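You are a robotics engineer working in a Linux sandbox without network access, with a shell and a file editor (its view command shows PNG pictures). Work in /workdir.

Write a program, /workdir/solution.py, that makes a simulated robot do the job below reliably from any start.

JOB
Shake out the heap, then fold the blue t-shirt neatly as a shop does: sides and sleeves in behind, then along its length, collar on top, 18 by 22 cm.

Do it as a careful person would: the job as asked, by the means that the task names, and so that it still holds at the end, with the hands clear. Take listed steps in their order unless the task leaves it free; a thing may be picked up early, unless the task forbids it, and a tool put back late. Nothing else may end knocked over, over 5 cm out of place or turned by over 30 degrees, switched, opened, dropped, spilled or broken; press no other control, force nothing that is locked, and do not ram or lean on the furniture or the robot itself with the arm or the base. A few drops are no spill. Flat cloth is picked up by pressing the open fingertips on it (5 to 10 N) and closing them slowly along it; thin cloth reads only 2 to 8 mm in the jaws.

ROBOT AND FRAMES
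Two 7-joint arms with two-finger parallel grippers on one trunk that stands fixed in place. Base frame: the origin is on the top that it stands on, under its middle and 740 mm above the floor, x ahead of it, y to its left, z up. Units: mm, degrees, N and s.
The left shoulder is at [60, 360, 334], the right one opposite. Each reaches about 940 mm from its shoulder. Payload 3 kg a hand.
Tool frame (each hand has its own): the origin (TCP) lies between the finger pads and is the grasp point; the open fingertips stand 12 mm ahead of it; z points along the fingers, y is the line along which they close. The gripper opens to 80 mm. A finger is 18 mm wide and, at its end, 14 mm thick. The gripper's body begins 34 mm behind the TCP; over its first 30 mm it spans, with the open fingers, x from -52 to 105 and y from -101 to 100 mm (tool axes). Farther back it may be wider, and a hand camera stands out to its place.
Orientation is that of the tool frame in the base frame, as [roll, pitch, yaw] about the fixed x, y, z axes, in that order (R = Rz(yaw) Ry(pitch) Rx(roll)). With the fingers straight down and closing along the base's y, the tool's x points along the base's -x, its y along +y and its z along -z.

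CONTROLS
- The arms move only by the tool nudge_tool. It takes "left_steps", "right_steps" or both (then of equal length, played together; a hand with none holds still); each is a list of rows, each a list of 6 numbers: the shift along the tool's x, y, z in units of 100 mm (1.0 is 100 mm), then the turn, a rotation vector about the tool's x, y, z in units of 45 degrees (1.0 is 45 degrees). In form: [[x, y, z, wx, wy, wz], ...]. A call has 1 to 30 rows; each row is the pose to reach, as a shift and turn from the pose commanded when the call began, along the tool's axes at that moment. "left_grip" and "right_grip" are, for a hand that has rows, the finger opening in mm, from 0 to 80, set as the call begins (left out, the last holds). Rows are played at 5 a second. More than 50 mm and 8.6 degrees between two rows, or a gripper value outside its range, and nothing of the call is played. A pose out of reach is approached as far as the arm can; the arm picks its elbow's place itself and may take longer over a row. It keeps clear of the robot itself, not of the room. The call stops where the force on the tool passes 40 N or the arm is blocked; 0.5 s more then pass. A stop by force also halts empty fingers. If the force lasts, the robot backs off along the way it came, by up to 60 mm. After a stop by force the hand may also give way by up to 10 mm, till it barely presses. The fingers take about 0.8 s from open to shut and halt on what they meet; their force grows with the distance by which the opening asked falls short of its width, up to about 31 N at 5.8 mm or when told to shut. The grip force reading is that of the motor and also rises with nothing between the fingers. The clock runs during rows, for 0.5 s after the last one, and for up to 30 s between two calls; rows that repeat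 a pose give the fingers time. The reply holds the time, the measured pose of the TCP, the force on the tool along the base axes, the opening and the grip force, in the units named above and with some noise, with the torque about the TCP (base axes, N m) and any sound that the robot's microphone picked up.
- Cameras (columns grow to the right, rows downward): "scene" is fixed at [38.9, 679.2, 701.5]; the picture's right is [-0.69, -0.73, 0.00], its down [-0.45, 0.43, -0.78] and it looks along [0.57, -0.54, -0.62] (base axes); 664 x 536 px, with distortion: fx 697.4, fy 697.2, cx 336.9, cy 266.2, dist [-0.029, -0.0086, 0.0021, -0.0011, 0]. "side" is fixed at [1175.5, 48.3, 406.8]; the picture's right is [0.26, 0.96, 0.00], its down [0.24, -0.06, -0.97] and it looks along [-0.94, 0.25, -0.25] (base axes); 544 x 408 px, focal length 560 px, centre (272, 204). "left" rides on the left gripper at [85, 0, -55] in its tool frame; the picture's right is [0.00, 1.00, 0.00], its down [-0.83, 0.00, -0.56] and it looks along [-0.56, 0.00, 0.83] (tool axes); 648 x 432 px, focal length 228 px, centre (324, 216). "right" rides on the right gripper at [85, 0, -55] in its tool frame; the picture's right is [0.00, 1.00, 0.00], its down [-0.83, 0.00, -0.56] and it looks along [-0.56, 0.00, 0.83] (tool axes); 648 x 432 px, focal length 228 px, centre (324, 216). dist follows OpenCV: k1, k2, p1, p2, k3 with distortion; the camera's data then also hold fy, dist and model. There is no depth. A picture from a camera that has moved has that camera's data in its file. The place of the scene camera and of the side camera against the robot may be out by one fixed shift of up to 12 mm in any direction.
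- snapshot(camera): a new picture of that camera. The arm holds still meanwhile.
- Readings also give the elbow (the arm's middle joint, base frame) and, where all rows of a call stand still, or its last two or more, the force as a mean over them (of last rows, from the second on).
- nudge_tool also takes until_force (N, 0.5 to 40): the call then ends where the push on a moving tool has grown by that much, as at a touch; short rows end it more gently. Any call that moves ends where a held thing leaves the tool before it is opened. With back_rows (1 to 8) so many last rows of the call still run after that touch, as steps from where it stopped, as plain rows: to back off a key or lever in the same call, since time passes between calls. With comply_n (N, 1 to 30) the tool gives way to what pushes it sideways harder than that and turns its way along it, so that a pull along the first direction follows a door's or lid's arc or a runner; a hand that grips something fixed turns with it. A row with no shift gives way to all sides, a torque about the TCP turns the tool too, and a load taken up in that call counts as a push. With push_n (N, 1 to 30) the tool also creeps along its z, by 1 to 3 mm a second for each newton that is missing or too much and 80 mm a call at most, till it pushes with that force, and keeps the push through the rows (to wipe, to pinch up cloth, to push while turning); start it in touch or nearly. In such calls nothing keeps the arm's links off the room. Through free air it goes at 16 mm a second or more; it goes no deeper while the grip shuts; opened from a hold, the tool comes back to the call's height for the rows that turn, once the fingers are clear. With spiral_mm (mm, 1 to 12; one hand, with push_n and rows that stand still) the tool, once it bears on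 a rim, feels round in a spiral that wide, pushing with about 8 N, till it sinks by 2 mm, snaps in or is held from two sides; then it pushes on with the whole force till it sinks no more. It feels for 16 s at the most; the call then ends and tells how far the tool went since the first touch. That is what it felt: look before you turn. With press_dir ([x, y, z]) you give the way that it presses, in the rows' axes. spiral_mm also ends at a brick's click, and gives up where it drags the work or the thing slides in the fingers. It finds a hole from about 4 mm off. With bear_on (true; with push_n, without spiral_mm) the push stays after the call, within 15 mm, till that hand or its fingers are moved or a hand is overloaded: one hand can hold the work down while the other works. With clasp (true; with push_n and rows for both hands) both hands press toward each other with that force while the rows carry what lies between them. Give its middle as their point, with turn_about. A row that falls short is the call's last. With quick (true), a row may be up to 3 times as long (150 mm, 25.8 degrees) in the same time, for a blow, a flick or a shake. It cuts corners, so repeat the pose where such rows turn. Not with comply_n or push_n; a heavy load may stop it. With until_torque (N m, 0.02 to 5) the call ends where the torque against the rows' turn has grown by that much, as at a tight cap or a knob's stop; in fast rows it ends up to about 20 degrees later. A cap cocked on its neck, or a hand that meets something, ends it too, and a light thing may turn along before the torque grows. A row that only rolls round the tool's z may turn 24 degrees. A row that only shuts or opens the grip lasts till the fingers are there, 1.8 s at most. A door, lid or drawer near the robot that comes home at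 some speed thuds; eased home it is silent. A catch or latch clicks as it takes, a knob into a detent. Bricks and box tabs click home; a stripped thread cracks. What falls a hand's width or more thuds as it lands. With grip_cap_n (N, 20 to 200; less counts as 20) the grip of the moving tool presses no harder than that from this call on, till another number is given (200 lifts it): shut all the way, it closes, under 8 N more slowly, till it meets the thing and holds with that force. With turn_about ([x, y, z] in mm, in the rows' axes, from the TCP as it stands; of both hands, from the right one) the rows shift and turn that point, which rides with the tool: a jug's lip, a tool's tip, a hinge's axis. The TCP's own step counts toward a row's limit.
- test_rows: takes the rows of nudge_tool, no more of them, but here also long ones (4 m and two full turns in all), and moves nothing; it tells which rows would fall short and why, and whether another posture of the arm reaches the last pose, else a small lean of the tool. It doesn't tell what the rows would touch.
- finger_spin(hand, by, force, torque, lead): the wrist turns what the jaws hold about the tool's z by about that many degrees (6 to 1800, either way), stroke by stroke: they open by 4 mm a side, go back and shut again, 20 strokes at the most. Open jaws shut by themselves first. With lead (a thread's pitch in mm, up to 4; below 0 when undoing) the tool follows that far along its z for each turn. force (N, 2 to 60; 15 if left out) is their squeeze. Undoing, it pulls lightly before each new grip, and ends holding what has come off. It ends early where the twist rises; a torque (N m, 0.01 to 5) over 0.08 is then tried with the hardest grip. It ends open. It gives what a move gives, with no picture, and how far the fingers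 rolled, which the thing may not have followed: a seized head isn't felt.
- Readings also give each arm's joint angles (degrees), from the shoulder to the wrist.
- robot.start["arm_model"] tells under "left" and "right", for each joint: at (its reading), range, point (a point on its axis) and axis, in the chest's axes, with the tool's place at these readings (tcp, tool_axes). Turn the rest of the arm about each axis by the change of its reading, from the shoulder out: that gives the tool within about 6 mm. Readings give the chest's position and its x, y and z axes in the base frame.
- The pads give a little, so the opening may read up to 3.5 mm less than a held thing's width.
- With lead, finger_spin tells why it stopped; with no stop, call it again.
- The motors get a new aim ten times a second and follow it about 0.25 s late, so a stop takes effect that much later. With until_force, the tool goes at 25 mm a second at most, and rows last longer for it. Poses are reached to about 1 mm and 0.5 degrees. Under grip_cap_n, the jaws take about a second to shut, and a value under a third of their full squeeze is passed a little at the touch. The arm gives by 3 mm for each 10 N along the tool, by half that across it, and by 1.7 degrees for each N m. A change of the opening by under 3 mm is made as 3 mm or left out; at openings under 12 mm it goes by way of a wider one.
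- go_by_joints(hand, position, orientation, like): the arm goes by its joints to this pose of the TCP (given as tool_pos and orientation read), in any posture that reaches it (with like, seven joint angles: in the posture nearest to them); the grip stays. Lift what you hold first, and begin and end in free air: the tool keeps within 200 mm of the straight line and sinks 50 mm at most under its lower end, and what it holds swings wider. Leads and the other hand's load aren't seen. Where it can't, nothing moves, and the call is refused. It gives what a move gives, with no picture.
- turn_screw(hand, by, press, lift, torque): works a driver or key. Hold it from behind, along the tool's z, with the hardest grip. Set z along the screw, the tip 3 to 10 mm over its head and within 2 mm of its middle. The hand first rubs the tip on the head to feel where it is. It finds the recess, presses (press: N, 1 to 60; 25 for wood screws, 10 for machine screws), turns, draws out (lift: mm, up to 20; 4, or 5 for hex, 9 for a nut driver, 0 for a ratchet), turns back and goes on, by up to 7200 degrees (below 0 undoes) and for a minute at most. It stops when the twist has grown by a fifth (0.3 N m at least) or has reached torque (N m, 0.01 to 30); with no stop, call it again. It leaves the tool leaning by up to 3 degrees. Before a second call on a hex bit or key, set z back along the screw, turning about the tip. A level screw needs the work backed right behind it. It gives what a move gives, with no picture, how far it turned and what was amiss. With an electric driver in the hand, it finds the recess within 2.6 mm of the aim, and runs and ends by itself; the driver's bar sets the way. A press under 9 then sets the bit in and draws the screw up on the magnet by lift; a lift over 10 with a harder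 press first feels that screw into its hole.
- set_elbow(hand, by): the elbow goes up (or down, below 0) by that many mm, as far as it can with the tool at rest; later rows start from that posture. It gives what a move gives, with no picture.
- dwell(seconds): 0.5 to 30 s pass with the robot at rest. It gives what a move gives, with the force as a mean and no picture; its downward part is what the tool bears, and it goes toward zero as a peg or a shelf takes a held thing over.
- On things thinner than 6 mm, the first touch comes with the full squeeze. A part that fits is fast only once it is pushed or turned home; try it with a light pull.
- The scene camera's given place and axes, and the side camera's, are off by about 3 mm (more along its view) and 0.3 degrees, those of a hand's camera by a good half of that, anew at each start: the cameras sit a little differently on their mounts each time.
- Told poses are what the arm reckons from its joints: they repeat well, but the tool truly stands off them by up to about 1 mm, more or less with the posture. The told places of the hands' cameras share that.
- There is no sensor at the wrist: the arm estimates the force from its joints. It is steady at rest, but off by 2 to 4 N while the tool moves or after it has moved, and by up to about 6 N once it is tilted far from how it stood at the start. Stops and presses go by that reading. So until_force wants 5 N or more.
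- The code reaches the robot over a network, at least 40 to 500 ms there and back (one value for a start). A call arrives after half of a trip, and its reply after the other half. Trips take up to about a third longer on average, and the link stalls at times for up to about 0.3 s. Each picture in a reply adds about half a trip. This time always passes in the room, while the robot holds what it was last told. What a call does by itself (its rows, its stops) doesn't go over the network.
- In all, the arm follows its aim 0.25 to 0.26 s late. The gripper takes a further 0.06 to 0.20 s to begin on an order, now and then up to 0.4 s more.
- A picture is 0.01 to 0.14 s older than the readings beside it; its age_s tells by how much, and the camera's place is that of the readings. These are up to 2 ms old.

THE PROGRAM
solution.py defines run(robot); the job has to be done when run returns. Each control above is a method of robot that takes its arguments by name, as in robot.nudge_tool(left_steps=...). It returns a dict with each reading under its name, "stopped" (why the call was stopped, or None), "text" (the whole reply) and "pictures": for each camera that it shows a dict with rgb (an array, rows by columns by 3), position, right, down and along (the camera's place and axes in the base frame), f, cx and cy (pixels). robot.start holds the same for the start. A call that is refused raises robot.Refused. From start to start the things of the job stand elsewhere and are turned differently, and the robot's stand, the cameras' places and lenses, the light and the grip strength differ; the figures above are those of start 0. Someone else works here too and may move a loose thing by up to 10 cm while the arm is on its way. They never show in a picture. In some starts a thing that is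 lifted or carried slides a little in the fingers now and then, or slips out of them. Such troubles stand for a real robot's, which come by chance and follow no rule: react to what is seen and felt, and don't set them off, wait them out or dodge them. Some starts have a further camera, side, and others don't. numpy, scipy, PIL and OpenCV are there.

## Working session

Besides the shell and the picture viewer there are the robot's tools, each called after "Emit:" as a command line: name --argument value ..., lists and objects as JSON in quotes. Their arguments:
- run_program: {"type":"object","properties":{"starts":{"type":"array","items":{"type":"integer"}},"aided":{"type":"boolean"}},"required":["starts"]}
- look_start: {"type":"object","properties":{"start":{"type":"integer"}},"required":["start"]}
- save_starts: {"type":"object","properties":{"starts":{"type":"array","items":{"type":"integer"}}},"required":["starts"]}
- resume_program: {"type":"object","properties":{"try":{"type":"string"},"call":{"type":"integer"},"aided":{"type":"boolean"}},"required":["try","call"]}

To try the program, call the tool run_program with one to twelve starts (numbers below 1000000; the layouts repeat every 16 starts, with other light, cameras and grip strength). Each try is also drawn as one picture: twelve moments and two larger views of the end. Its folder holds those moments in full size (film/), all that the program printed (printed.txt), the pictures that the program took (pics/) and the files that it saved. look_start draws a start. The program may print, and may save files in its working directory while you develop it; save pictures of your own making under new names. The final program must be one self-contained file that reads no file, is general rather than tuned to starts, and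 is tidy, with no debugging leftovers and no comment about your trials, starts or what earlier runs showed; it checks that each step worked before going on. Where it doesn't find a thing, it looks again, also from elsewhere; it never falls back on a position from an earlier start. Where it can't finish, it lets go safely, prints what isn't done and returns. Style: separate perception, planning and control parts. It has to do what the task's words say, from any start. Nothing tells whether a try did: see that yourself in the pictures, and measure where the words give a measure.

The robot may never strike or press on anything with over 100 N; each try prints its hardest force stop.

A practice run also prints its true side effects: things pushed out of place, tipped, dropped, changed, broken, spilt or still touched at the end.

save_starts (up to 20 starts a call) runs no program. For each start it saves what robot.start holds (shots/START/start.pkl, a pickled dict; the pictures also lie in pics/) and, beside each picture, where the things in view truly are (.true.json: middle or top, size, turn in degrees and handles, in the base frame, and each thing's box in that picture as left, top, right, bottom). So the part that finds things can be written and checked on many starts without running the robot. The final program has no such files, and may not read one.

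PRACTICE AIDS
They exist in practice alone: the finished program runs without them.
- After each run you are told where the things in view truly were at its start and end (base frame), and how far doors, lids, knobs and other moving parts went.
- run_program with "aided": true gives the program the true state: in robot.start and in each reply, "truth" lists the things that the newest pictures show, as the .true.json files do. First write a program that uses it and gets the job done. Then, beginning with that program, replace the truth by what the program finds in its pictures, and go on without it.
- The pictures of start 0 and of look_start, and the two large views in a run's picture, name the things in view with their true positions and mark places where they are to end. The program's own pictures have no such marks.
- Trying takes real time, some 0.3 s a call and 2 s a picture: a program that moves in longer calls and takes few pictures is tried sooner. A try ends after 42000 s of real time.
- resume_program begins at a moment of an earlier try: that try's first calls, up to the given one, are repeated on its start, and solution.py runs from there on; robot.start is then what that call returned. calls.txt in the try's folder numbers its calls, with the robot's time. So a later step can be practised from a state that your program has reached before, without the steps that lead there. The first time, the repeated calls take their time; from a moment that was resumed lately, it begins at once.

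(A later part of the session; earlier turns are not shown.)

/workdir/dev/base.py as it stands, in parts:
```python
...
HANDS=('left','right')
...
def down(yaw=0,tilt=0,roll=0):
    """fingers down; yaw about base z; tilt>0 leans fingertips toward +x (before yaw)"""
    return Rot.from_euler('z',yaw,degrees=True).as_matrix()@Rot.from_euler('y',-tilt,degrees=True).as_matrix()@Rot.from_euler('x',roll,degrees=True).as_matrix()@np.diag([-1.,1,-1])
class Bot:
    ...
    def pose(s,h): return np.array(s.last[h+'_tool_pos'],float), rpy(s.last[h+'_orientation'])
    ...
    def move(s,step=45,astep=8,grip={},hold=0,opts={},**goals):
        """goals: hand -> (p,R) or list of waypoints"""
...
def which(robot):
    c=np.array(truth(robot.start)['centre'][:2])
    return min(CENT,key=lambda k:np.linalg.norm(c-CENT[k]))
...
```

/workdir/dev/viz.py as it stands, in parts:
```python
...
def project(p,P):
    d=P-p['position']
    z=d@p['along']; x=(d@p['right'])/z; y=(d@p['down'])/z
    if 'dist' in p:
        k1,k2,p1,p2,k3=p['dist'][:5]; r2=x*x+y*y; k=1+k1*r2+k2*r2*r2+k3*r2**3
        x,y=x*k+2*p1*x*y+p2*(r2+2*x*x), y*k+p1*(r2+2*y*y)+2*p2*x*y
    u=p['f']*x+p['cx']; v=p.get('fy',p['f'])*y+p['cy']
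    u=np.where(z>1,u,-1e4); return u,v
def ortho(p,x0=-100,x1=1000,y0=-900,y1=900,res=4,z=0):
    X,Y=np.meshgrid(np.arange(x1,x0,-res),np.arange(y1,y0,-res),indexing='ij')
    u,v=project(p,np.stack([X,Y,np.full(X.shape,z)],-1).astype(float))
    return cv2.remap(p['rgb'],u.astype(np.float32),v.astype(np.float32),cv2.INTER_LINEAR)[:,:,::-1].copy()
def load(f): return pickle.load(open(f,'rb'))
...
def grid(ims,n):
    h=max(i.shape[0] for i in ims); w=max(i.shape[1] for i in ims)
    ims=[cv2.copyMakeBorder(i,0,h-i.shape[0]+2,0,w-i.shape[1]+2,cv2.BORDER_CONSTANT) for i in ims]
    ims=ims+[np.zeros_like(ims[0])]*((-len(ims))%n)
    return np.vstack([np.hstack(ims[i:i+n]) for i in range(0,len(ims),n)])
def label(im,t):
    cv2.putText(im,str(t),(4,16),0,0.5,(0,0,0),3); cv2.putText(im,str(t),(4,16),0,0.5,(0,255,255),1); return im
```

Emit:
run_program --starts '[3,9,11,13,14,15]' --aided true

```text
start 3: the program ran to its end; ended at 31 s after 15 calls; force stops 0; side effects: none; picture: runs/005_start3/film.png
truly, at the start (base frame, mm): blue t-shirt middle [426.0, -5.0, 32.0], its own corners (two of the hem, then the upper outer ends) [[505.0, -15.0, 1.0], [432.0, -9.0, 1.0], [397.0, 102.0, 1.0], [465.0, -91.0, 1.0]], the middle of its top edge [348.0, 34.0, 5.0], 20% lying open
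truly, at the end (base frame, mm): blue t-shirt middle [302.0, 3.0, 9.0], its own corners (two of the hem, then the upper outer ends) [[469.0, -179.0, 2.0], [494.0, 133.0, 12.0], [231.0, 227.0, 2.0], [228.0, -178.0, 5.0]], the middle of its top edge [312.0, 11.0, 2.0], 64% lying open
3 {'op': 45, 'yaw': 45, 'push': 7, 'dirn': -1, 'shake': 0}
above t 3.0 w 3923 None l [400.3, 89.8, 60.6] F[-3.2, 0.2, -0.5] gap 45.0 r [460.3, -79.3, 60.1] F[-0.2, -0.9, -0.1] gap 45.0 [[505.0, -15.0, 1.0], [432.0, -9.0, 1.0], [397.0, 102.0, 1.0], [465.0, -91.0, 1.0]] [348.0, 34.0, 5.0] 0.2 110.0
near t 4.3 w 3957 None l [401.5, 91.8, 18.9] F[-2.8, 2.7, 1.6] gap 45.0 r [461.8, -79.9, 19.9] F[0.9, -0.1, 3.6] gap 45.0 [[505.0, -16.0, 1.0], [432.0, -9.0, 1.0], [396.0, 104.0, 1.0], [465.0, -91.0, 1.0]] [348.0, 36.0, 5.0] 0.2 94.0
pressed t 5.8 w 4011 None l [402.5, 91.6, 17.6] F[-2.5, 1.9, 5.0] gap 45.0 r [462.4, -79.8, 19.1] F[-0.3, -1.7, 6.9] gap 45.0 [[505.0, -16.0, 1.0], [432.0, -8.0, 1.0], [397.0, 104.0, 1.0], [465.0, -91.0, 1.0]] [348.0, 36.0, 5.0] 0.2 94.0
closed t 12.3 w 4221 None l [402.3, 91.2, 18.0] F[-1.3, 0.1, 6.5] gap 2.8 r [462.2, -79.8, 19.0] F[-0.7, 0.3, 7.0] gap 6.8 [[506.0, -16.0, 1.0], [433.0, -3.0, 1.0], [393.0, 96.0, 1.0], [476.0, -89.0, 1.0]] [347.0, 29.0, 4.0] 0.2 92.0
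lifted t 16.3 w 4331 None l [398.9, 196.1, 518.5] F[-2.0, -4.0, -2.6] gap 2.8 r [399.0, -197.8, 518.1] F[0.4, 2.7, -0.2] gap 6.2 [[431.0, -195.0, 255.0], [375.0, 81.0, 248.0], [392.0, 204.0, 502.0], [409.0, -215.0, 488.0]] [413.0, -24.0, 418.0] 0.17 527.0
w420 t 17.4 w 4357 None l [400.6, 208.8, 520.6] F[-2.0, -7.9, -0.5] gap 2.8 r [399.9, -208.2, 520.3] F[0.9, 6.9, -0.1] gap 6.2 [[431.0, -175.0, 260.0], [426.0, 116.0, 262.0], [393.0, 216.0, 503.0], [410.0, -224.0, 489.0]] [414.0, -18.0, 428.0] 0.17 529.0
laid t 24.0 w 4493 None l [234.6, 205.0, 46.6] F[-1.5, -6.5, 0.8] gap 2.8 r [233.7, -206.1, 46.0] F[1.1, 5.2, 1.1] gap 6.0 [[492.0, -179.0, 2.0], [481.0, 128.0, 13.0], [227.0, 212.0, 30.0], [246.0, -224.0, 17.0]] [302.0, -21.0, 3.0] 0.62 56.0
open t 26.2 w 4526 None l [234.6, 204.6, 47.1] F[-2.6, 1.0, -1.5] gap 50.2 r [233.7, -206.1, 45.7] F[0.3, -0.9, 0.9] gap 50.0 [[469.0, -179.0, 2.0], [494.0, 133.0, 12.0], [231.0, 227.0, 2.0], [228.0, -178.0, 5.0]] [312.0, 11.0, 2.0] 0.64 49.0
look t 30.7 w 4552 None l [254.8, 202.8, 199.3] F[-2.2, 2.3, -2.5] gap 80.0 r [255.9, -202.9, 199.4] F[0.7, -0.5, 0.3] gap 80.0 [[469.0, -179.0, 2.0], [494.0, 133.0, 12.0], [231.0, 227.0, 2.0], [228.0, -178.0, 5.0]] [312.0, 11.0, 2.0] 0.64 49.0

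start 9: the program ran to its end; ended at 37 s after 15 calls; force stops 1, the hardest at 60 N; side effects: none; picture: runs/005_start9/film.png
truly, at the start (base frame, mm): blue t-shirt middle [299.0, 9.0, 32.0], its own corners (two of the hem, then the upper outer ends) [[378.0, 14.0, 1.0], [306.0, 5.0, 1.0], [249.0, 107.0, 1.0], [355.0, -68.0, 1.0]], the middle of its top edge [215.0, 31.0, 5.0], 21% lying open
truly, at the end (base frame, mm): blue t-shirt middle [481.0, -51.0, 10.0], its own corners (two of the hem, then the upper outer ends) [[309.0, -160.0, 2.0], [355.0, 139.0, 2.0], [533.0, 137.0, 12.0], [514.0, -230.0, 11.0]], the middle of its top edge [465.0, -35.0, 14.0], 54% lying open
7, 97.2, 59.6] F[0.2, -0.7, 0.8] gap 45.0 r [348.7, -58.0, 59.5] F[-0.9, 0.5, 1.0] gap 45.0 [[378.0, 14.0, 1.0], [306.0, 5.0, 1.0], [249.0, 107.0, 1.0], [355.0, -68.0, 1.0]] [215.0, 31.0, 5.0] 0.21 111.0
STOP stopped in row 3 (right hand): the force on the tool passed its limit at 60 N (the readings are from after the stop); the commanded pose is now the measured one
near t 7.6 w 3951 stopped in row 3 (right hand): the force on the tool passed its limit at 60 N (the readings are from after the stop); the commanded pose is now the measured one l [255.0, 95.8, 15.7] F[0.1, 2.5, 7.3] gap 45.0 r [349.6, -57.8, 18.2] F[-1.0, -1.0, 4.3] gap 45.0 [[378.0, 14.0, 1.0], [306.0, 5.0, 1.0], [249.0, 107.0, 1.0], [354.0, -67.0, 1.0]] [214.0, 32.0, 5.0] 0.2 105.0
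closed t 14.4 w 4177 None l [255.3, 95.8, 16.2] F[0.9, -0.7, 5.8] gap 4.0 r [350.3, -57.3, 18.0] F[-1.5, -0.1, 5.3] gap 6.8 [[379.0, 13.0, 1.0], [307.0, 8.0, 1.0], [247.0, 103.0, 9.0], [353.0, -69.0, 8.0]] [214.0, 30.0, 5.0] 0.19 103.0
lifted t 19.3 w 4332 None l [399.7, 199.2, 520.9] F[-0.1, -5.6, -1.8] gap 4.0 r [399.7, -199.6, 519.3] F[-1.4, 5.3, -0.7] gap 6.8 [[441.0, -147.0, 253.0], [437.0, 136.0, 262.0], [396.0, 209.0, 514.0], [396.0, -211.0, 508.0]] [415.0, -22.0, 414.0] 0.15 527.0
w420 t 20.7 w 4365 None l [399.6, 208.5, 519.4] F[1.7, -10.3, 0.1] gap 4.0 r [399.2, -208.1, 520.3] F[-1.3, 9.3, 0.0] gap 6.8 [[425.0, -159.0, 255.0], [432.0, 128.0, 265.0], [396.0, 219.0, 512.0], [395.0, -220.0, 508.0]] [417.0, -22.0, 423.0] 0.15 528.0
shaken t 24.4 w 4453 None l [400.4, 206.2, 520.4] F[0.8, -7.3, -0.8] gap 4.0 r [400.2, -205.6, 519.5] F[-1.8, 7.3, 0.1] gap 6.8 [[480.0, -159.0, 269.0], [470.0, 135.0, 276.0], [397.0, 216.0, 513.0], [396.0, -217.0, 508.0]] [411.0, -21.0, 421.0] 0.26 527.0
laid t 29.1 w 4545 None l [520.5, 203.4, 25.3] F[-0.6, -7.7, 1.4] gap 4.0 r [522.4, -205.8, 26.1] F[-2.4, 5.6, 1.6] gap 6.8 [[316.0, -163.0, 2.0], [332.0, 138.0, 2.0], [517.0, 213.0, 19.0], [519.0, -217.0, 14.0]] [464.0, -13.0, 6.0] 0.54 36.0
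open t 31.6 w 4585 None l [520.2, 203.0, 25.7] F[1.8, 1.9, -0.2] gap 50.0 r [522.5, -205.6, 26.4] F[-1.5, -0.6, 0.2] gap 50.4 [[310.0, -160.0, 2.0], [355.0, 139.0, 2.0], [533.0, 137.0, 12.0], [517.0, -222.0, 11.0]] [465.0, -35.0, 13.0] 0.53 40.0
look t 35.3 w 4607 None l [378.8, 170.2, 517.4] F[1.7, 0.0, -0.9] gap 79.9 r [376.6, -171.6, 518.0] F[-1.2, -0.1, 0.5] gap 79.9 [[309.0, -160.0, 2.0], [355.0, 139.0, 2.0], [533.0, 137.0, 12.0], [514.0, -230.0, 11.0]] [465.0, -35.0, 14.0] 0.54 40.0

start 11: the program ran to its end; ended at 25 s after 15 calls; force stops 0; side effects: none; picture: runs/005_start11/film.png
truly, at the start (base frame, mm): blue t-shirt middle [444.0, -10.0, 32.0], its own corners (two of the hem, then the upper outer ends) [[523.0, -21.0, 1.0], [450.0, -14.0, 1.0], [415.0, 97.0, 1.0], [483.0, -96.0, 1.0]], the middle of its top edge [367.0, 29.0, 5.0], 21% lying open
truly, at the end (base frame, mm): blue t-shirt middle [539.0, -45.0, 8.0], its own corners (two of the hem, then the upper outer ends) [[349.0, -172.0, 2.0], [396.0, 139.0, 2.0], [612.0, 165.0, 7.0], [580.0, -228.0, 18.0]], the middle of its top edge [512.0, -34.0, 6.0], 60% lying open
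11 {'op': 45, 'yaw': 90, 'push': 7, 'dirn': 1, 'shake': 0}
above t 4.0 w 3918 None l [418.5, 85.8, 59.7] F[-0.7, -0.7, 1.0] gap 45.1 r [478.9, -84.3, 59.2] F[0.4, 1.1, -0.6] gap 45.1 [[523.0, -21.0, 1.0], [450.0, -14.0, 1.0], [415.0, 97.0, 1.0], [483.0, -96.0, 1.0]] [367.0, 29.0, 5.0] 0.21 111.0
near t 5.2 w 3943 None l [419.6, 85.4, 19.1] F[-0.1, -0.9, 2.2] gap 45.1 r [479.9, -84.6, 20.7] F[1.2, 1.2, 1.1] gap 45.1 [[523.0, -21.0, 1.0], [450.0, -14.0, 1.0], [415.0, 97.0, 1.0], [483.0, -95.0, 1.0]] [366.0, 30.0, 5.0] 0.21 106.0
pressed t 6.5 w 3988 None l [419.5, 85.3, 16.9] F[-1.7, -0.2, 4.3] gap 45.1 r [479.7, -84.4, 18.9] F[0.8, 0.1, 5.6] gap 44.8 [[523.0, -21.0, 1.0], [450.0, -14.0, 1.0], [415.0, 97.0, 1.0], [483.0, -95.0, 1.0]] [366.0, 29.0, 5.0] 0.21 105.0
closed t 9.3 w 4085 None l [420.1, 84.1, 15.7] F[-2.6, 1.0, 15.3] gap 4.8 r [480.1, -83.9, 18.8] F[2.4, 0.6, 7.4] gap 6.7 [[522.0, -22.0, 1.0], [450.0, -14.0, 1.0], [417.0, 94.0, 8.0], [482.0, -96.0, 9.0]] [366.0, 30.0, 5.0] 0.18 104.0
lifted t 12.9 w 4195 None l [396.7, 200.7, 518.9] F[0.1, -3.8, -1.2] gap 4.8 r [399.2, -200.1, 517.7] F[0.0, 4.6, -1.6] gap 6.7 [[414.0, -151.0, 246.0], [416.0, 135.0, 267.0], [397.0, 211.0, 511.0], [398.0, -212.0, 509.0]] [393.0, -16.0, 415.0] 0.14 529.0
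w420 t 13.9 w 4221 None l [399.6, 208.5, 519.3] F[-0.5, -8.7, -0.7] gap 4.8 r [399.9, -208.8, 520.1] F[0.3, 8.1, -1.4] gap 6.7 [[418.0, -151.0, 253.0], [425.0, 128.0, 272.0], [400.0, 219.0, 512.0], [399.0, -221.0, 511.0]] [399.0, -17.0, 424.0] 0.15 532.0
laid t 18.9 w 4350 None l [602.0, 204.7, 26.5] F[-0.6, -5.7, 0.5] gap 4.8 r [599.5, -204.0, 25.7] F[-1.5, 5.1, 1.3] gap 6.7 [[355.0, -166.0, 2.0], [375.0, 139.0, 2.0], [603.0, 215.0, 19.0], [598.0, -217.0, 16.0]] [514.0, -15.0, 6.0] 0.58 39.0
open t 21.1 w 4395 None l [601.7, 204.7, 26.3] F[-0.5, 0.7, 1.1] gap 49.6 r [599.0, -203.6, 26.0] F[-0.2, 1.0, 0.5] gap 50.3 [[350.0, -172.0, 2.0], [396.0, 139.0, 2.0], [612.0, 166.0, 8.0], [583.0, -221.0, 16.0]] [512.0, -33.0, 6.0] 0.59 37.0
look t 24.8 w 4429 None l [378.9, 170.0, 518.1] F[-1.3, -1.1, 0.4] gap 79.5 r [379.4, -168.2, 517.3] F[1.1, -0.1, 0.5] gap 79.9 [[349.0, -172.0, 2.0], [396.0, 139.0, 2.0], [612.0, 165.0, 7.0], [580.0, -228.0, 18.0]] [512.0, -34.0, 6.0] 0.6 36.0

start 13: the program ran to its end; ended at 35 s after 15 calls; force stops 1, the hardest at 55 N; side effects: none; picture: runs/005_start13/film.png
truly, at the start (base frame, mm): blue t-shirt middle [401.0, 220.0, 32.0], its own corners (two of the hem, then the upper outer ends) [[480.0, 228.0, 1.0], [408.0, 216.0, 1.0], [348.0, 316.0, 1.0], [459.0, 145.0, 1.0]], the middle of its top edge [317.0, 239.0, 5.0], 21% lying open
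truly, at the end (base frame, mm): blue t-shirt middle [337.0, 34.0, 13.0], its own corners (two of the hem, then the upper outer ends) [[475.0, -72.0, 2.0], [425.0, 232.0, 9.0], [324.0, 228.0, 3.0], [309.0, -151.0, 9.0]], the middle of its top edge [284.0, 38.0, 2.0], 45% lying open
54.1, 304.9, 60.4] F[-0.6, 0.5, 0.3] gap 59.9 r [452.7, 154.9, 59.5] F[-0.8, 0.2, 0.6] gap 59.9 [[480.0, 228.0, 1.0], [408.0, 216.0, 1.0], [348.0, 316.0, 1.0], [459.0, 145.0, 1.0]] [317.0, 239.0, 5.0] 0.21 111.0
STOP stopped in row 3 (left hand): the force on the tool passed its limit at 55 N (the readings are from after the stop); the commanded pose is now the measured one
near t 7.1 w 3967 stopped in row 3 (left hand): the force on the tool passed its limit at 55 N (the readings are from after the stop); the commanded pose is now the measured one l [355.0, 306.1, 15.9] F[-1.1, 2.0, 6.4] gap 59.9 r [453.5, 156.4, 17.7] F[-1.4, -0.1, 3.4] gap 59.9 [[480.0, 228.0, 1.0], [408.0, 216.0, 1.0], [348.0, 316.0, 1.0], [459.0, 146.0, 1.0]] [316.0, 239.0, 5.0] 0.21 105.0
closed t 10.6 w 4082 None l [355.6, 306.4, 17.4] F[-0.7, 1.1, 1.0] gap 4.8 r [453.8, 156.9, 18.2] F[-0.3, -0.8, 3.5] gap 8.1 [[480.0, 226.0, 1.0], [409.0, 217.0, 1.0], [350.0, 317.0, 7.0], [460.0, 143.0, 9.0]] [316.0, 239.0, 5.0] 0.18 104.0
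lifted t 16.1 w 4263 None l [399.3, 299.8, 521.1] F[1.2, -2.6, -0.9] gap 4.8 r [400.8, -99.3, 518.6] F[-0.1, 2.5, 0.8] gap 7.8 [[429.0, -52.0, 260.0], [419.0, 216.0, 275.0], [401.0, 312.0, 510.0], [398.0, -114.0, 508.0]] [407.0, 78.0, 419.0] 0.13 532.0
w420 t 17.6 w 4303 None l [400.1, 308.1, 520.1] F[0.7, -7.3, 0.2] gap 4.8 r [399.2, -108.6, 521.2] F[-0.2, 7.8, 1.4] gap 7.8 [[423.0, -48.0, 264.0], [427.0, 210.0, 278.0], [401.0, 320.0, 509.0], [397.0, -123.0, 511.0]] [408.0, 77.0, 428.0] 0.14 535.0
shaken t 21.7 w 4413 None l [399.9, 305.9, 520.2] F[-0.4, -6.9, 0.5] gap 4.8 r [400.8, -106.3, 519.5] F[-0.2, 4.9, -0.6] gap 7.8 [[485.0, -60.0, 279.0], [487.0, 227.0, 293.0], [401.0, 318.0, 510.0], [398.0, -121.0, 509.0]] [405.0, 77.0, 426.0] 0.29 533.0
laid t 26.7 w 4523 None l [322.3, 304.0, 140.1] F[-0.6, -3.1, 2.2] gap 4.8 r [303.1, -103.6, 122.6] F[0.3, 5.3, 0.4] gap 7.8 [[463.0, -66.0, 3.0], [449.0, 236.0, 7.0], [323.0, 316.0, 129.0], [301.0, -119.0, 112.0]] [320.0, 81.0, 35.0] 0.38 146.0
open t 29.1 w 4563 None l [322.5, 304.1, 140.2] F[0.1, 0.6, 1.1] gap 50.3 r [302.8, -103.4, 122.5] F[-0.6, 0.7, 0.8] gap 50.3 [[475.0, -72.0, 2.0], [425.0, 232.0, 9.0], [324.0, 228.0, 3.0], [309.0, -151.0, 9.0]] [284.0, 38.0, 2.0] 0.45 47.0
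look t 33.4 w 4572 None l [378.8, 270.3, 519.7] F[0.0, 1.6, 0.8] gap 79.9 r [380.0, -70.9, 519.0] F[-0.1, 1.0, -0.4] gap 79.9 [[475.0, -72.0, 2.0], [425.0, 232.0, 9.0], [324.0, 228.0, 3.0], [309.0, -151.0, 9.0]] [284.0, 38.0, 2.0] 0.45 47.0

start 14: the program ran to its end; ended at 21 s after 15 calls; force stops 1, the hardest at 69 N; side effects: none; picture: runs/005_start14/film.png
truly, at the start (base frame, mm): blue t-shirt middle [381.0, 14.0, 32.0], its own corners (two of the hem, then the upper outer ends) [[446.0, -31.0, 1.0], [384.0, 7.0, 1.0], [403.0, 122.0, 1.0], [377.0, -80.0, 1.0]], the middle of its top edge [329.0, 84.0, 5.0], 21% lying open
truly, at the end (base frame, mm): blue t-shirt middle [353.0, 33.0, 13.0], its own corners (two of the hem, then the upper outer ends) [[531.0, -80.0, 2.0], [471.0, 231.0, 7.0], [310.0, 216.0, 7.0], [294.0, -137.0, 13.0]], the middle of its top edge [328.0, 49.0, 2.0], 52% lying open
None l [401.5, 110.2, 59.5] F[0.4, -1.0, -0.3] gap 29.7 r [378.1, -68.0, 60.2] F[1.2, 0.1, -0.1] gap 30.0 [[446.0, -31.0, 1.0], [384.0, 7.0, 1.0], [403.0, 122.0, 1.0], [377.0, -80.0, 1.0]] [329.0, 84.0, 5.0] 0.21 111.0
near t 5.5 w 3945 None l [402.5, 110.4, 17.9] F[-1.6, 0.2, 2.8] gap 29.7 r [379.9, -68.0, 18.5] F[2.3, 0.0, 5.9] gap 30.0 [[446.0, -31.0, 1.0], [384.0, 7.0, 1.0], [403.0, 123.0, 1.0], [378.0, -79.0, 1.0]] [329.0, 84.0, 5.0] 0.2 106.0
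STOP stopped in row 1 (left hand): the force on the tool passed its limit at 69 N (the readings are from after the stop); the commanded pose is now the measured one
closed t 6.5 w 3983 stopped in row 1 (left hand): the force on the tool passed its limit at 69 N (the readings are from after the stop); the commanded pose is now the measured one l [403.1, 110.2, 16.7] F[-1.2, -1.5, 5.0] gap 3.5 r [382.5, -67.5, 18.6] F[0.3, -1.2, 4.3] gap 5.0 [[446.0, -31.0, 1.0], [384.0, 7.0, 1.0], [405.0, 122.0, 9.0], [378.0, -80.0, 1.0]] [329.0, 84.0, 5.0] 0.19 105.0
lifted t 9.9 w 4082 None l [398.2, 299.9, 518.6] F[-0.2, -3.1, -1.0] gap 3.5 r [401.0, -101.0, 518.4] F[1.4, 2.6, -0.8] gap 4.3 [[415.0, -68.0, 235.0], [413.0, 223.0, 246.0], [398.0, 312.0, 511.0], [396.0, -104.0, 474.0]] [398.0, 82.0, 408.0] 0.15 527.0
w420 t 10.9 w 4104 None l [400.4, 310.2, 520.0] F[-0.4, -4.4, 0.2] gap 3.5 r [400.4, -109.4, 519.6] F[1.7, 4.8, 0.3] gap 4.3 [[417.0, -64.0, 240.0], [421.0, 218.0, 254.0], [400.0, 323.0, 513.0], [397.0, -111.0, 475.0]] [398.0, 83.0, 418.0] 0.16 527.0
shaken t 13.1 w 4161 None l [399.8, 305.3, 520.1] F[0.3, -3.7, -0.9] gap 3.5 r [400.2, -105.0, 520.4] F[1.1, 1.6, 0.2] gap 4.3 [[430.0, -75.0, 235.0], [433.0, 222.0, 247.0], [400.0, 318.0, 513.0], [395.0, -108.0, 474.0]] [400.0, 81.0, 413.0] 0.21 526.0
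laid t 18.3 w 4277 None l [320.3, 306.2, 123.1] F[0.5, -3.7, -0.5] gap 3.5 r [312.1, -105.9, 116.3] F[0.6, 2.5, -0.9] gap 4.3 [[511.0, -79.0, 2.0], [491.0, 236.0, 2.0], [320.0, 319.0, 115.0], [310.0, -108.0, 70.0]] [329.0, 83.0, 14.0] 0.49 128.0
open t 19.9 w 4305 None l [320.1, 306.0, 123.5] F[0.9, -0.9, -0.2] gap 49.8 r [312.0, -106.0, 116.0] F[0.6, -0.1, 0.1] gap 50.0 [[531.0, -80.0, 2.0], [471.0, 231.0, 7.0], [310.0, 216.0, 7.0], [294.0, -137.0, 13.0]] [328.0, 49.0, 2.0] 0.52 56.0
look t 21.2 w 4309 None l [320.1, 305.9, 123.4] F[1.0, -0.9, 0.1] gap 79.9 r [312.1, -106.5, 149.6] F[1.4, 1.8, 0.5] gap 79.9 [[531.0, -80.0, 2.0], [471.0, 231.0, 7.0], [310.0, 216.0, 7.0], [294.0, -137.0, 13.0]] [328.0, 49.0, 2.0] 0.52 56.0

start 15: the program ran to its end; ended at 33 s after 16 calls; force stops 0; side effects: none; picture: runs/005_start15/film.png
truly, at the start (base frame, mm): blue t-shirt middle [551.0, 180.0, 32.0], its own corners (two of the hem, then the upper outer ends) [[602.0, 119.0, 1.0], [553.0, 172.0, 1.0], [601.0, 278.0, 1.0], [522.0, 90.0, 1.0]], the middle of its top edge [520.0, 261.0, 5.0], 20% lying open
truly, at the end (base frame, mm): blue t-shirt middle [347.0, 96.0, 7.0], its own corners (two of the hem, then the upper outer ends) [[549.0, -30.0, 2.0], [505.0, 279.0, 13.0], [241.0, 301.0, 18.0], [291.0, -78.0, 10.0]], the middle of its top edge [369.0, 100.0, 2.0], 64% lying open
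'op': 45, 'yaw': 90, 'push': 7, 'dirn': -1, 'shake': 2}
above t 4.2 w 3918 None l [597.1, 267.3, 59.7] F[0.4, 0.4, 0.3] gap 44.9 r [526.3, 100.8, 60.4] F[-1.2, -0.9, -1.5] gap 44.9 [[602.0, 119.0, 1.0], [553.0, 172.0, 1.0], [601.0, 278.0, 1.0], [522.0, 90.0, 1.0]] [520.0, 261.0, 5.0] 0.2 111.0
near t 5.6 w 3946 None l [596.1, 266.6, 19.2] F[-1.5, 0.0, 1.0] gap 44.9 r [527.2, 101.1, 19.5] F[-0.5, -0.4, 1.2] gap 44.9 [[602.0, 119.0, 1.0], [553.0, 173.0, 1.0], [601.0, 279.0, 1.0], [522.0, 90.0, 1.0]] [520.0, 261.0, 5.0] 0.2 104.0
pressed t 7.1 w 3998 None l [595.8, 266.0, 16.5] F[-0.7, 0.6, 6.2] gap 45.2 r [527.5, 102.2, 18.1] F[-1.0, -1.7, 6.0] gap 44.9 [[602.0, 119.0, 1.0], [553.0, 173.0, 1.0], [601.0, 279.0, 1.0], [523.0, 91.0, 1.0]] [520.0, 261.0, 5.0] 0.2 103.0
closed t 13.6 w 4220 None l [596.2, 266.0, 16.6] F[-1.9, 0.9, 6.7] gap 7.0 r [528.2, 102.3, 18.3] F[0.3, -0.2, 7.5] gap 6.6 [[601.0, 118.0, 1.0], [554.0, 173.0, 1.0], [604.0, 278.0, 8.0], [521.0, 92.0, 8.0]] [520.0, 262.0, 5.0] 0.18 103.0
lifted t 17.6 w 4335 None l [399.7, 349.5, 516.6] F[-0.3, -4.2, -0.5] gap 4.7 r [399.0, -51.3, 517.1] F[0.1, 3.7, -2.0] gap 6.6 [[407.0, -4.0, 244.0], [398.0, 283.0, 263.0], [400.0, 364.0, 509.0], [397.0, -64.0, 507.0]] [399.0, 131.0, 414.0] 0.13 526.0
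w420 t 18.7 w 4359 None l [399.8, 359.2, 520.1] F[-0.3, -9.1, -0.6] gap 4.7 r [400.3, -58.7, 519.7] F[-0.5, 8.2, -2.0] gap 6.6 [[416.0, 0.0, 252.0], [414.0, 278.0, 270.0], [401.0, 374.0, 512.0], [398.0, -71.0, 510.0]] [401.0, 133.0, 425.0] 0.14 531.0
shaken t 21.4 w 4424 None l [399.7, 355.1, 519.6] F[-0.1, -3.8, -0.9] gap 4.7 r [400.8, -55.9, 519.6] F[-0.3, 5.3, -0.9] gap 6.2 [[417.0, -9.0, 248.0], [422.0, 282.0, 262.0], [400.0, 370.0, 512.0], [399.0, -68.0, 509.0]] [400.0, 132.0, 420.0] 0.14 529.0
laid t 26.8 w 4531 None l [282.5, 357.1, 26.5] F[1.0, -5.6, 0.4] gap 4.7 r [280.8, -55.2, 26.4] F[0.4, 5.1, 0.7] gap 6.6 [[541.0, -21.0, 2.0], [531.0, 281.0, 13.0], [283.0, 371.0, 19.0], [278.0, -67.0, 16.0]] [362.0, 129.0, 2.0] 0.63 36.0
open t 28.9 w 4569 None l [282.8, 357.0, 25.6] F[0.1, -0.5, 0.2] gap 50.3 r [280.7, -55.2, 26.5] F[-0.6, -0.5, -0.2] gap 49.9 [[549.0, -30.0, 2.0], [505.0, 279.0, 13.0], [241.0, 301.0, 18.0], [288.0, -72.0, 11.0]] [369.0, 100.0, 2.0] 0.64 40.0
look t 31.9 w 4604 None l [281.9, 358.8, 103.4] F[-0.3, -0.7, 0.0] gap 80.0 r [281.0, -57.2, 125.3] F[-0.4, 0.1, -1.3] gap 80.0 [[549.0, -30.0, 2.0], [505.0, 279.0, 13.0], [241.0, 301.0, 18.0], [291.0, -78.0, 10.0]] [369.0, 100.0, 2.0] 0.64 39.0
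```

```bash
cd /workdir/dev; ls ../runs; python3 -c "
from viz import *
ims=[]
for s in [9,11,13]:
    for f in sorted(glob.glob(f'../runs/005_start{s}/snap_00[56]*')):
        ims.append(label(ortho(load(f),100,800,-400,400,1.4),f[8:]))
cv2.imwrite('../v/a.png',grid(ims,2))
"; grep -h . ../runs/005_start3/calls.txt
```

```text
002_start1
003_start1
004_start11
004_start12
004_start13
004_start14
004_start15
004_start2
004_start3
004_start5
004_start6
004_start7
004_start8
004_start9
005_start11
005_start13
005_start14
005_start15
005_start3
005_start9
1 3.0 s nudge_tool
2 4.3 s nudge_tool
3 5.8 s nudge_tool
4 12.3 s nudge_tool
5 12.5 s snapshot
6 12.8 s snapshot
7 16.3 s nudge_tool
8 17.4 s nudge_tool
9 17.6 s snapshot
10 17.9 s snapshot
11 24.0 s nudge_tool
12 26.2 s nudge_tool
13 30.7 s nudge_tool
14 30.9 s snapshot
15 31.2 s snapshot
```

View /workdir/v/a.png

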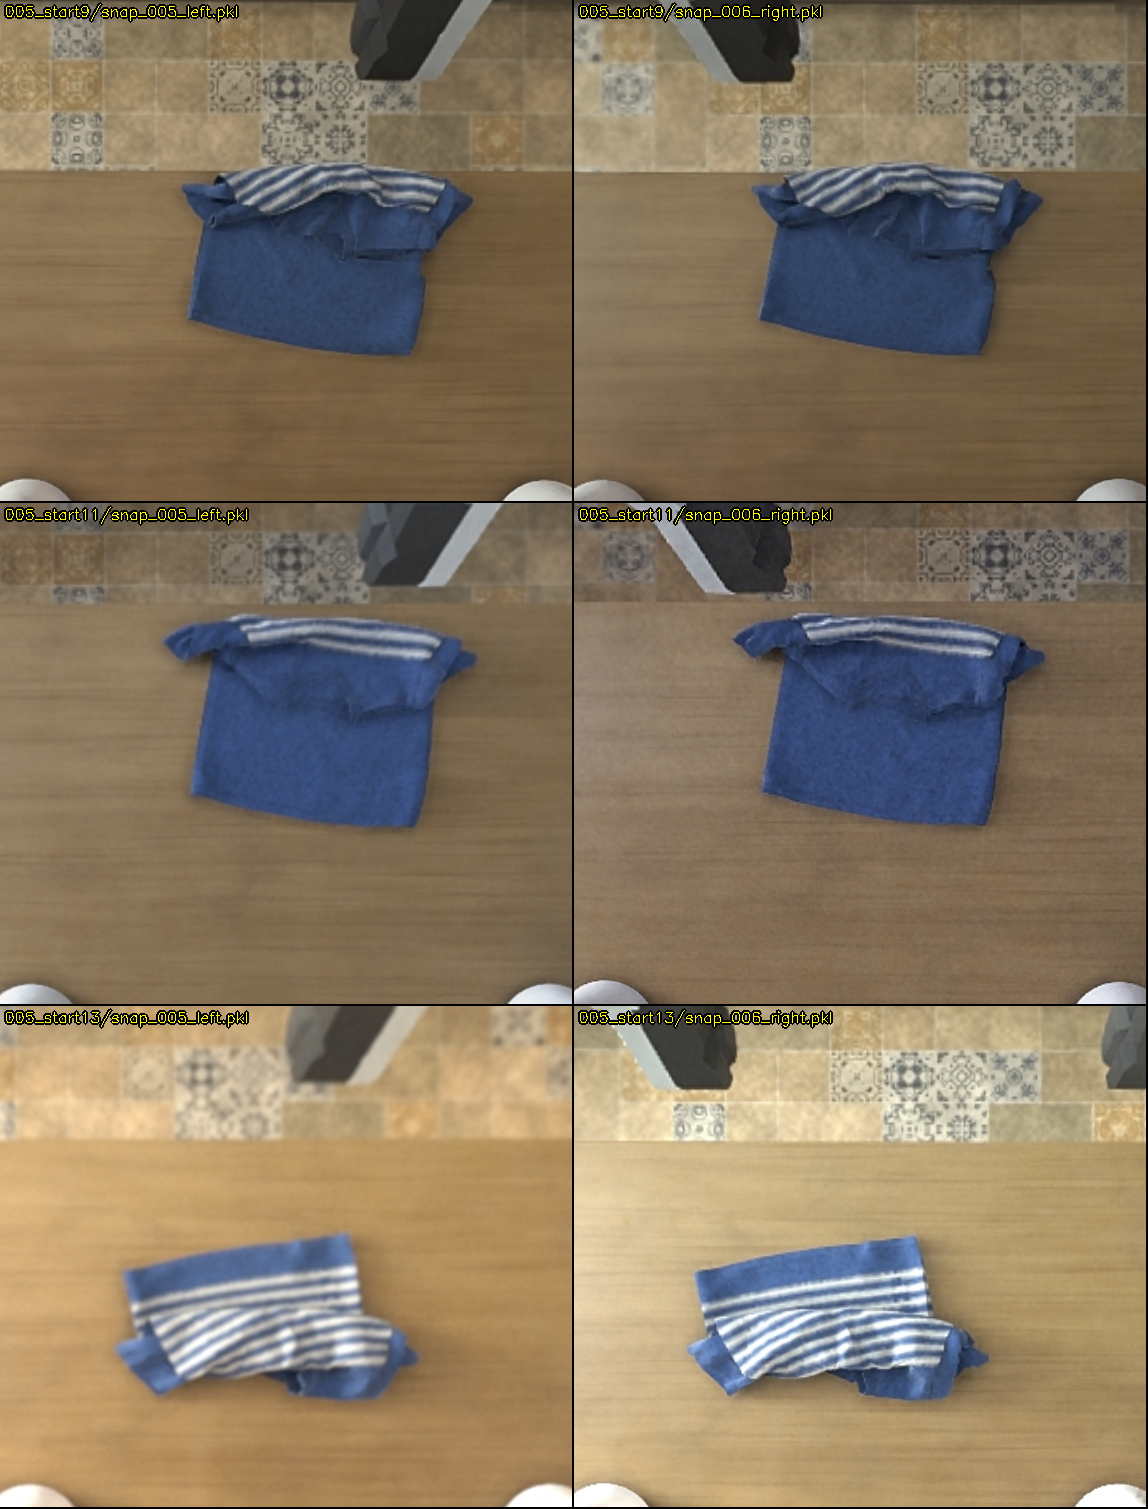

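View /workdir/runs/005_start15/film.png

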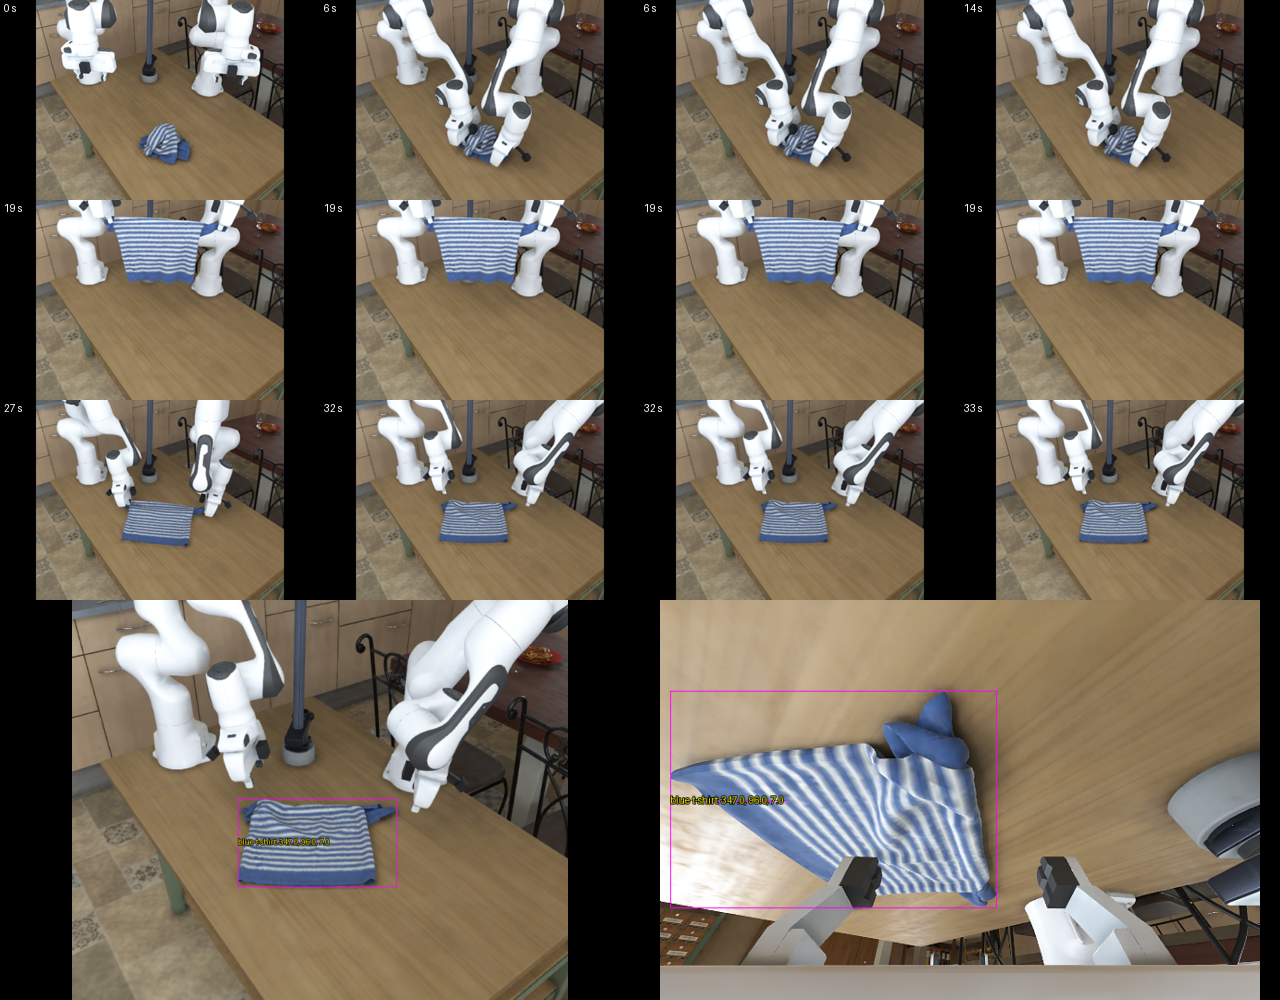

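```bash
cd /workdir/dev && python3 -c "
from viz import *
ims=[]
for s,c in [(2,'side'),(9,'side'),(12,'side'),(8,'scene'),(11,'side'),(6,'scene')]:
    p=load(f'../shots/{s}/start.pkl')['pictures'][c]; im=p['rgb'][:,:,::-1].copy()
    for x in (-100,0,100):
        P=np.array([[x,0,z] for z in range(0,900,100)],float); u,v=project(p,P)
        for a,b in zip(u,v): cv2.circle(im,(int(a),int(b)),2,(0,0,255) if x==0 else ((0,255,0) if x>0 else (0,255,255)),-1)
    ims.append(label(im[:430,:560],s))
cv2.imwrite('../v/a.png',grid(ims,3))
"
cat > e4.py <<'EOF'
def run(robot):
    import os
    b=Bot(robot); s=which(robot); print(os.getcwd())
    rng=np.random.default_rng(s); out=[]
    b.move(left=([400,200,300],down(-45)),right=([400,-200,300],down(45)))
    def rows(h,p,R):
        p0,R0=b.pose(h); rv=Rot.from_matrix(R0.T@R).as_rotvec()
        mid=(np.array([p[0],p[1],max(p[2],150)]),R)
        return b.rows(h,[((p0+mid[0])/2,R0@Rot.from_rotvec(rv/2).as_matrix()),mid,(p,R)])
    for k in range(260):
        if s in (3,11):
            h=HANDS[k%2]; sg=1 if h=='left' else -1
            p=np.array([rng.uniform(80,700),sg*rng.uniform(-400,450),rng.choice([15,15,rng.uniform(15,600)])])
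            yaw=sg*rng.uniform(-175,70); tilt=rng.choice([0,rng.uniform(-45,45)])
            G={h:(p,yaw,tilt)}
        else:
            c=np.array([rng.uniform(220,520),rng.uniform(-150,150),rng.choice([15,15,rng.uniform(15,550)])]); a=rng.uniform(-100,100); d=rng.uniform(100,420)
            u=np.array([-np.sin(np.radians(a)),np.cos(np.radians(a)),0]); t=rng.uniform(0,25); o=rng.choice([90,rng.uniform(0,90)])
            G={'left':(c+u*d/2,np.clip(a-o,-175,70),t),'right':(c-u*d/2,np.clip(a+o,-70,175),t)}
        try: r=robot.test_rows(**{h+'_steps':rows(h,p,down(yaw,tilt)) for h,(p,yaw,tilt) in G.items()})
        except robot.Refused as e: r={'text':'REF '+str(e)}
        out.append((G,{k:v for k,v in r.items() if k not in ('pictures','truth')}))
    pickle.dump(out,open('reach.pkl','wb'))
EOF
cat base.py e4.py > ../solution.py
```

```text
(no output)
```

Emit:
run_program --starts '[3,11,9,14,2,6]' --aided true

```text
start 3: the program ran to its end; ended at 52 s after 261 calls; force stops 0; side effects: none; picture: runs/006_start3/film.png
truly, at the start (base frame, mm): blue t-shirt middle [426.0, -5.0, 32.0], its own corners (two of the hem, then the upper outer ends) [[505.0, -15.0, 1.0], [432.0, -9.0, 1.0], [397.0, 102.0, 1.0], [465.0, -91.0, 1.0]], the middle of its top edge [348.0, 34.0, 5.0], 20% lying open
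truly, at the end (base frame, mm): blue t-shirt middle [426.0, -5.0, 32.0], its own corners (two of the hem, then the upper outer ends) [[505.0, -15.0, 1.0], [432.0, -9.0, 1.0], [397.0, 102.0, 1.0], [465.0, -91.0, 1.0]], the middle of its top edge [348.0, 34.0, 5.0], 20% lying open
/workdir/runs/006_start3

start 11: the program ran to its end; ended at 22 s after 261 calls; force stops 0; side effects: none; picture: runs/006_start11/film.png
truly, at the start (base frame, mm): blue t-shirt middle [444.0, -10.0, 32.0], its own corners (two of the hem, then the upper outer ends) [[523.0, -21.0, 1.0], [450.0, -14.0, 1.0], [415.0, 97.0, 1.0], [483.0, -96.0, 1.0]], the middle of its top edge [367.0, 29.0, 5.0], 21% lying open
truly, at the end (base frame, mm): blue t-shirt middle [444.0, -10.0, 32.0], its own corners (two of the hem, then the upper outer ends) [[523.0, -21.0, 1.0], [450.0, -14.0, 1.0], [415.0, 97.0, 1.0], [483.0, -96.0, 1.0]], the middle of its top edge [367.0, 29.0, 5.0], 21% lying open
/workdir/runs/006_start11

start 9: the program ran to its end; ended at 121 s after 261 calls; force stops 0; side effects: none; picture: runs/006_start9/film.png
truly, at the start (base frame, mm): blue t-shirt middle [299.0, 9.0, 32.0], its own corners (two of the hem, then the upper outer ends) [[378.0, 14.0, 1.0], [306.0, 5.0, 1.0], [249.0, 107.0, 1.0], [355.0, -68.0, 1.0]], the middle of its top edge [215.0, 31.0, 5.0], 21% lying open
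truly, at the end (base frame, mm): blue t-shirt middle [299.0, 9.0, 32.0], its own corners (two of the hem, then the upper outer ends) [[378.0, 14.0, 1.0], [306.0, 5.0, 1.0], [249.0, 107.0, 1.0], [355.0, -68.0, 1.0]], the middle of its top edge [215.0, 31.0, 5.0], 21% lying open
/workdir/runs/006_start9

start 14: the program ran to its end; ended at 19 s after 261 calls; force stops 0; side effects: none; picture: runs/006_start14/film.png
truly, at the start (base frame, mm): blue t-shirt middle [381.0, 14.0, 32.0], its own corners (two of the hem, then the upper outer ends) [[446.0, -31.0, 1.0], [384.0, 7.0, 1.0], [403.0, 122.0, 1.0], [377.0, -80.0, 1.0]], the middle of its top edge [329.0, 84.0, 5.0], 21% lying open
truly, at the end (base frame, mm): blue t-shirt middle [381.0, 14.0, 32.0], its own corners (two of the hem, then the upper outer ends) [[446.0, -31.0, 1.0], [384.0, 7.0, 1.0], [403.0, 122.0, 1.0], [377.0, -80.0, 1.0]], the middle of its top edge [329.0, 84.0, 5.0], 21% lying open
/workdir/runs/006_start14

start 2: the program ran to its end; ended at 15 s after 261 calls; force stops 0; side effects: none; picture: runs/006_start2/film.png
truly, at the start (base frame, mm): blue t-shirt middle [324.0, -15.0, 32.0], its own corners (two of the hem, then the upper outer ends) [[396.0, -48.0, 1.0], [328.0, -22.0, 1.0], [326.0, 95.0, 1.0], [337.0, -109.0, 1.0]], the middle of its top edge [260.0, 43.0, 5.0], 20% lying open
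truly, at the end (base frame, mm): blue t-shirt middle [324.0, -15.0, 32.0], its own corners (two of the hem, then the upper outer ends) [[396.0, -48.0, 1.0], [328.0, -22.0, 1.0], [326.0, 95.0, 1.0], [337.0, -109.0, 1.0]], the middle of its top edge [260.0, 43.0, 5.0], 20% lying open
/workdir/runs/006_start2

start 6: the program ran to its end; ended at 56 s after 261 calls; force stops 0; side effects: none; picture: runs/006_start6/film.png
truly, at the start (base frame, mm): blue t-shirt middle [307.0, 4.0, 32.0], its own corners (two of the hem, then the upper outer ends) [[368.0, -47.0, 1.0], [309.0, -4.0, 1.0], [338.0, 109.0, 1.0], [294.0, -90.0, 1.0]], the middle of its top edge [261.0, 78.0, 5.0], 20% lying open
truly, at the end (base frame, mm): blue t-shirt middle [307.0, 4.0, 32.0], its own corners (two of the hem, then the upper outer ends) [[368.0, -47.0, 1.0], [309.0, -4.0, 1.0], [338.0, 109.0, 1.0], [294.0, -90.0, 1.0]], the middle of its top edge [261.0, 78.0, 5.0], 20% lying open
/workdir/runs/006_start6
```

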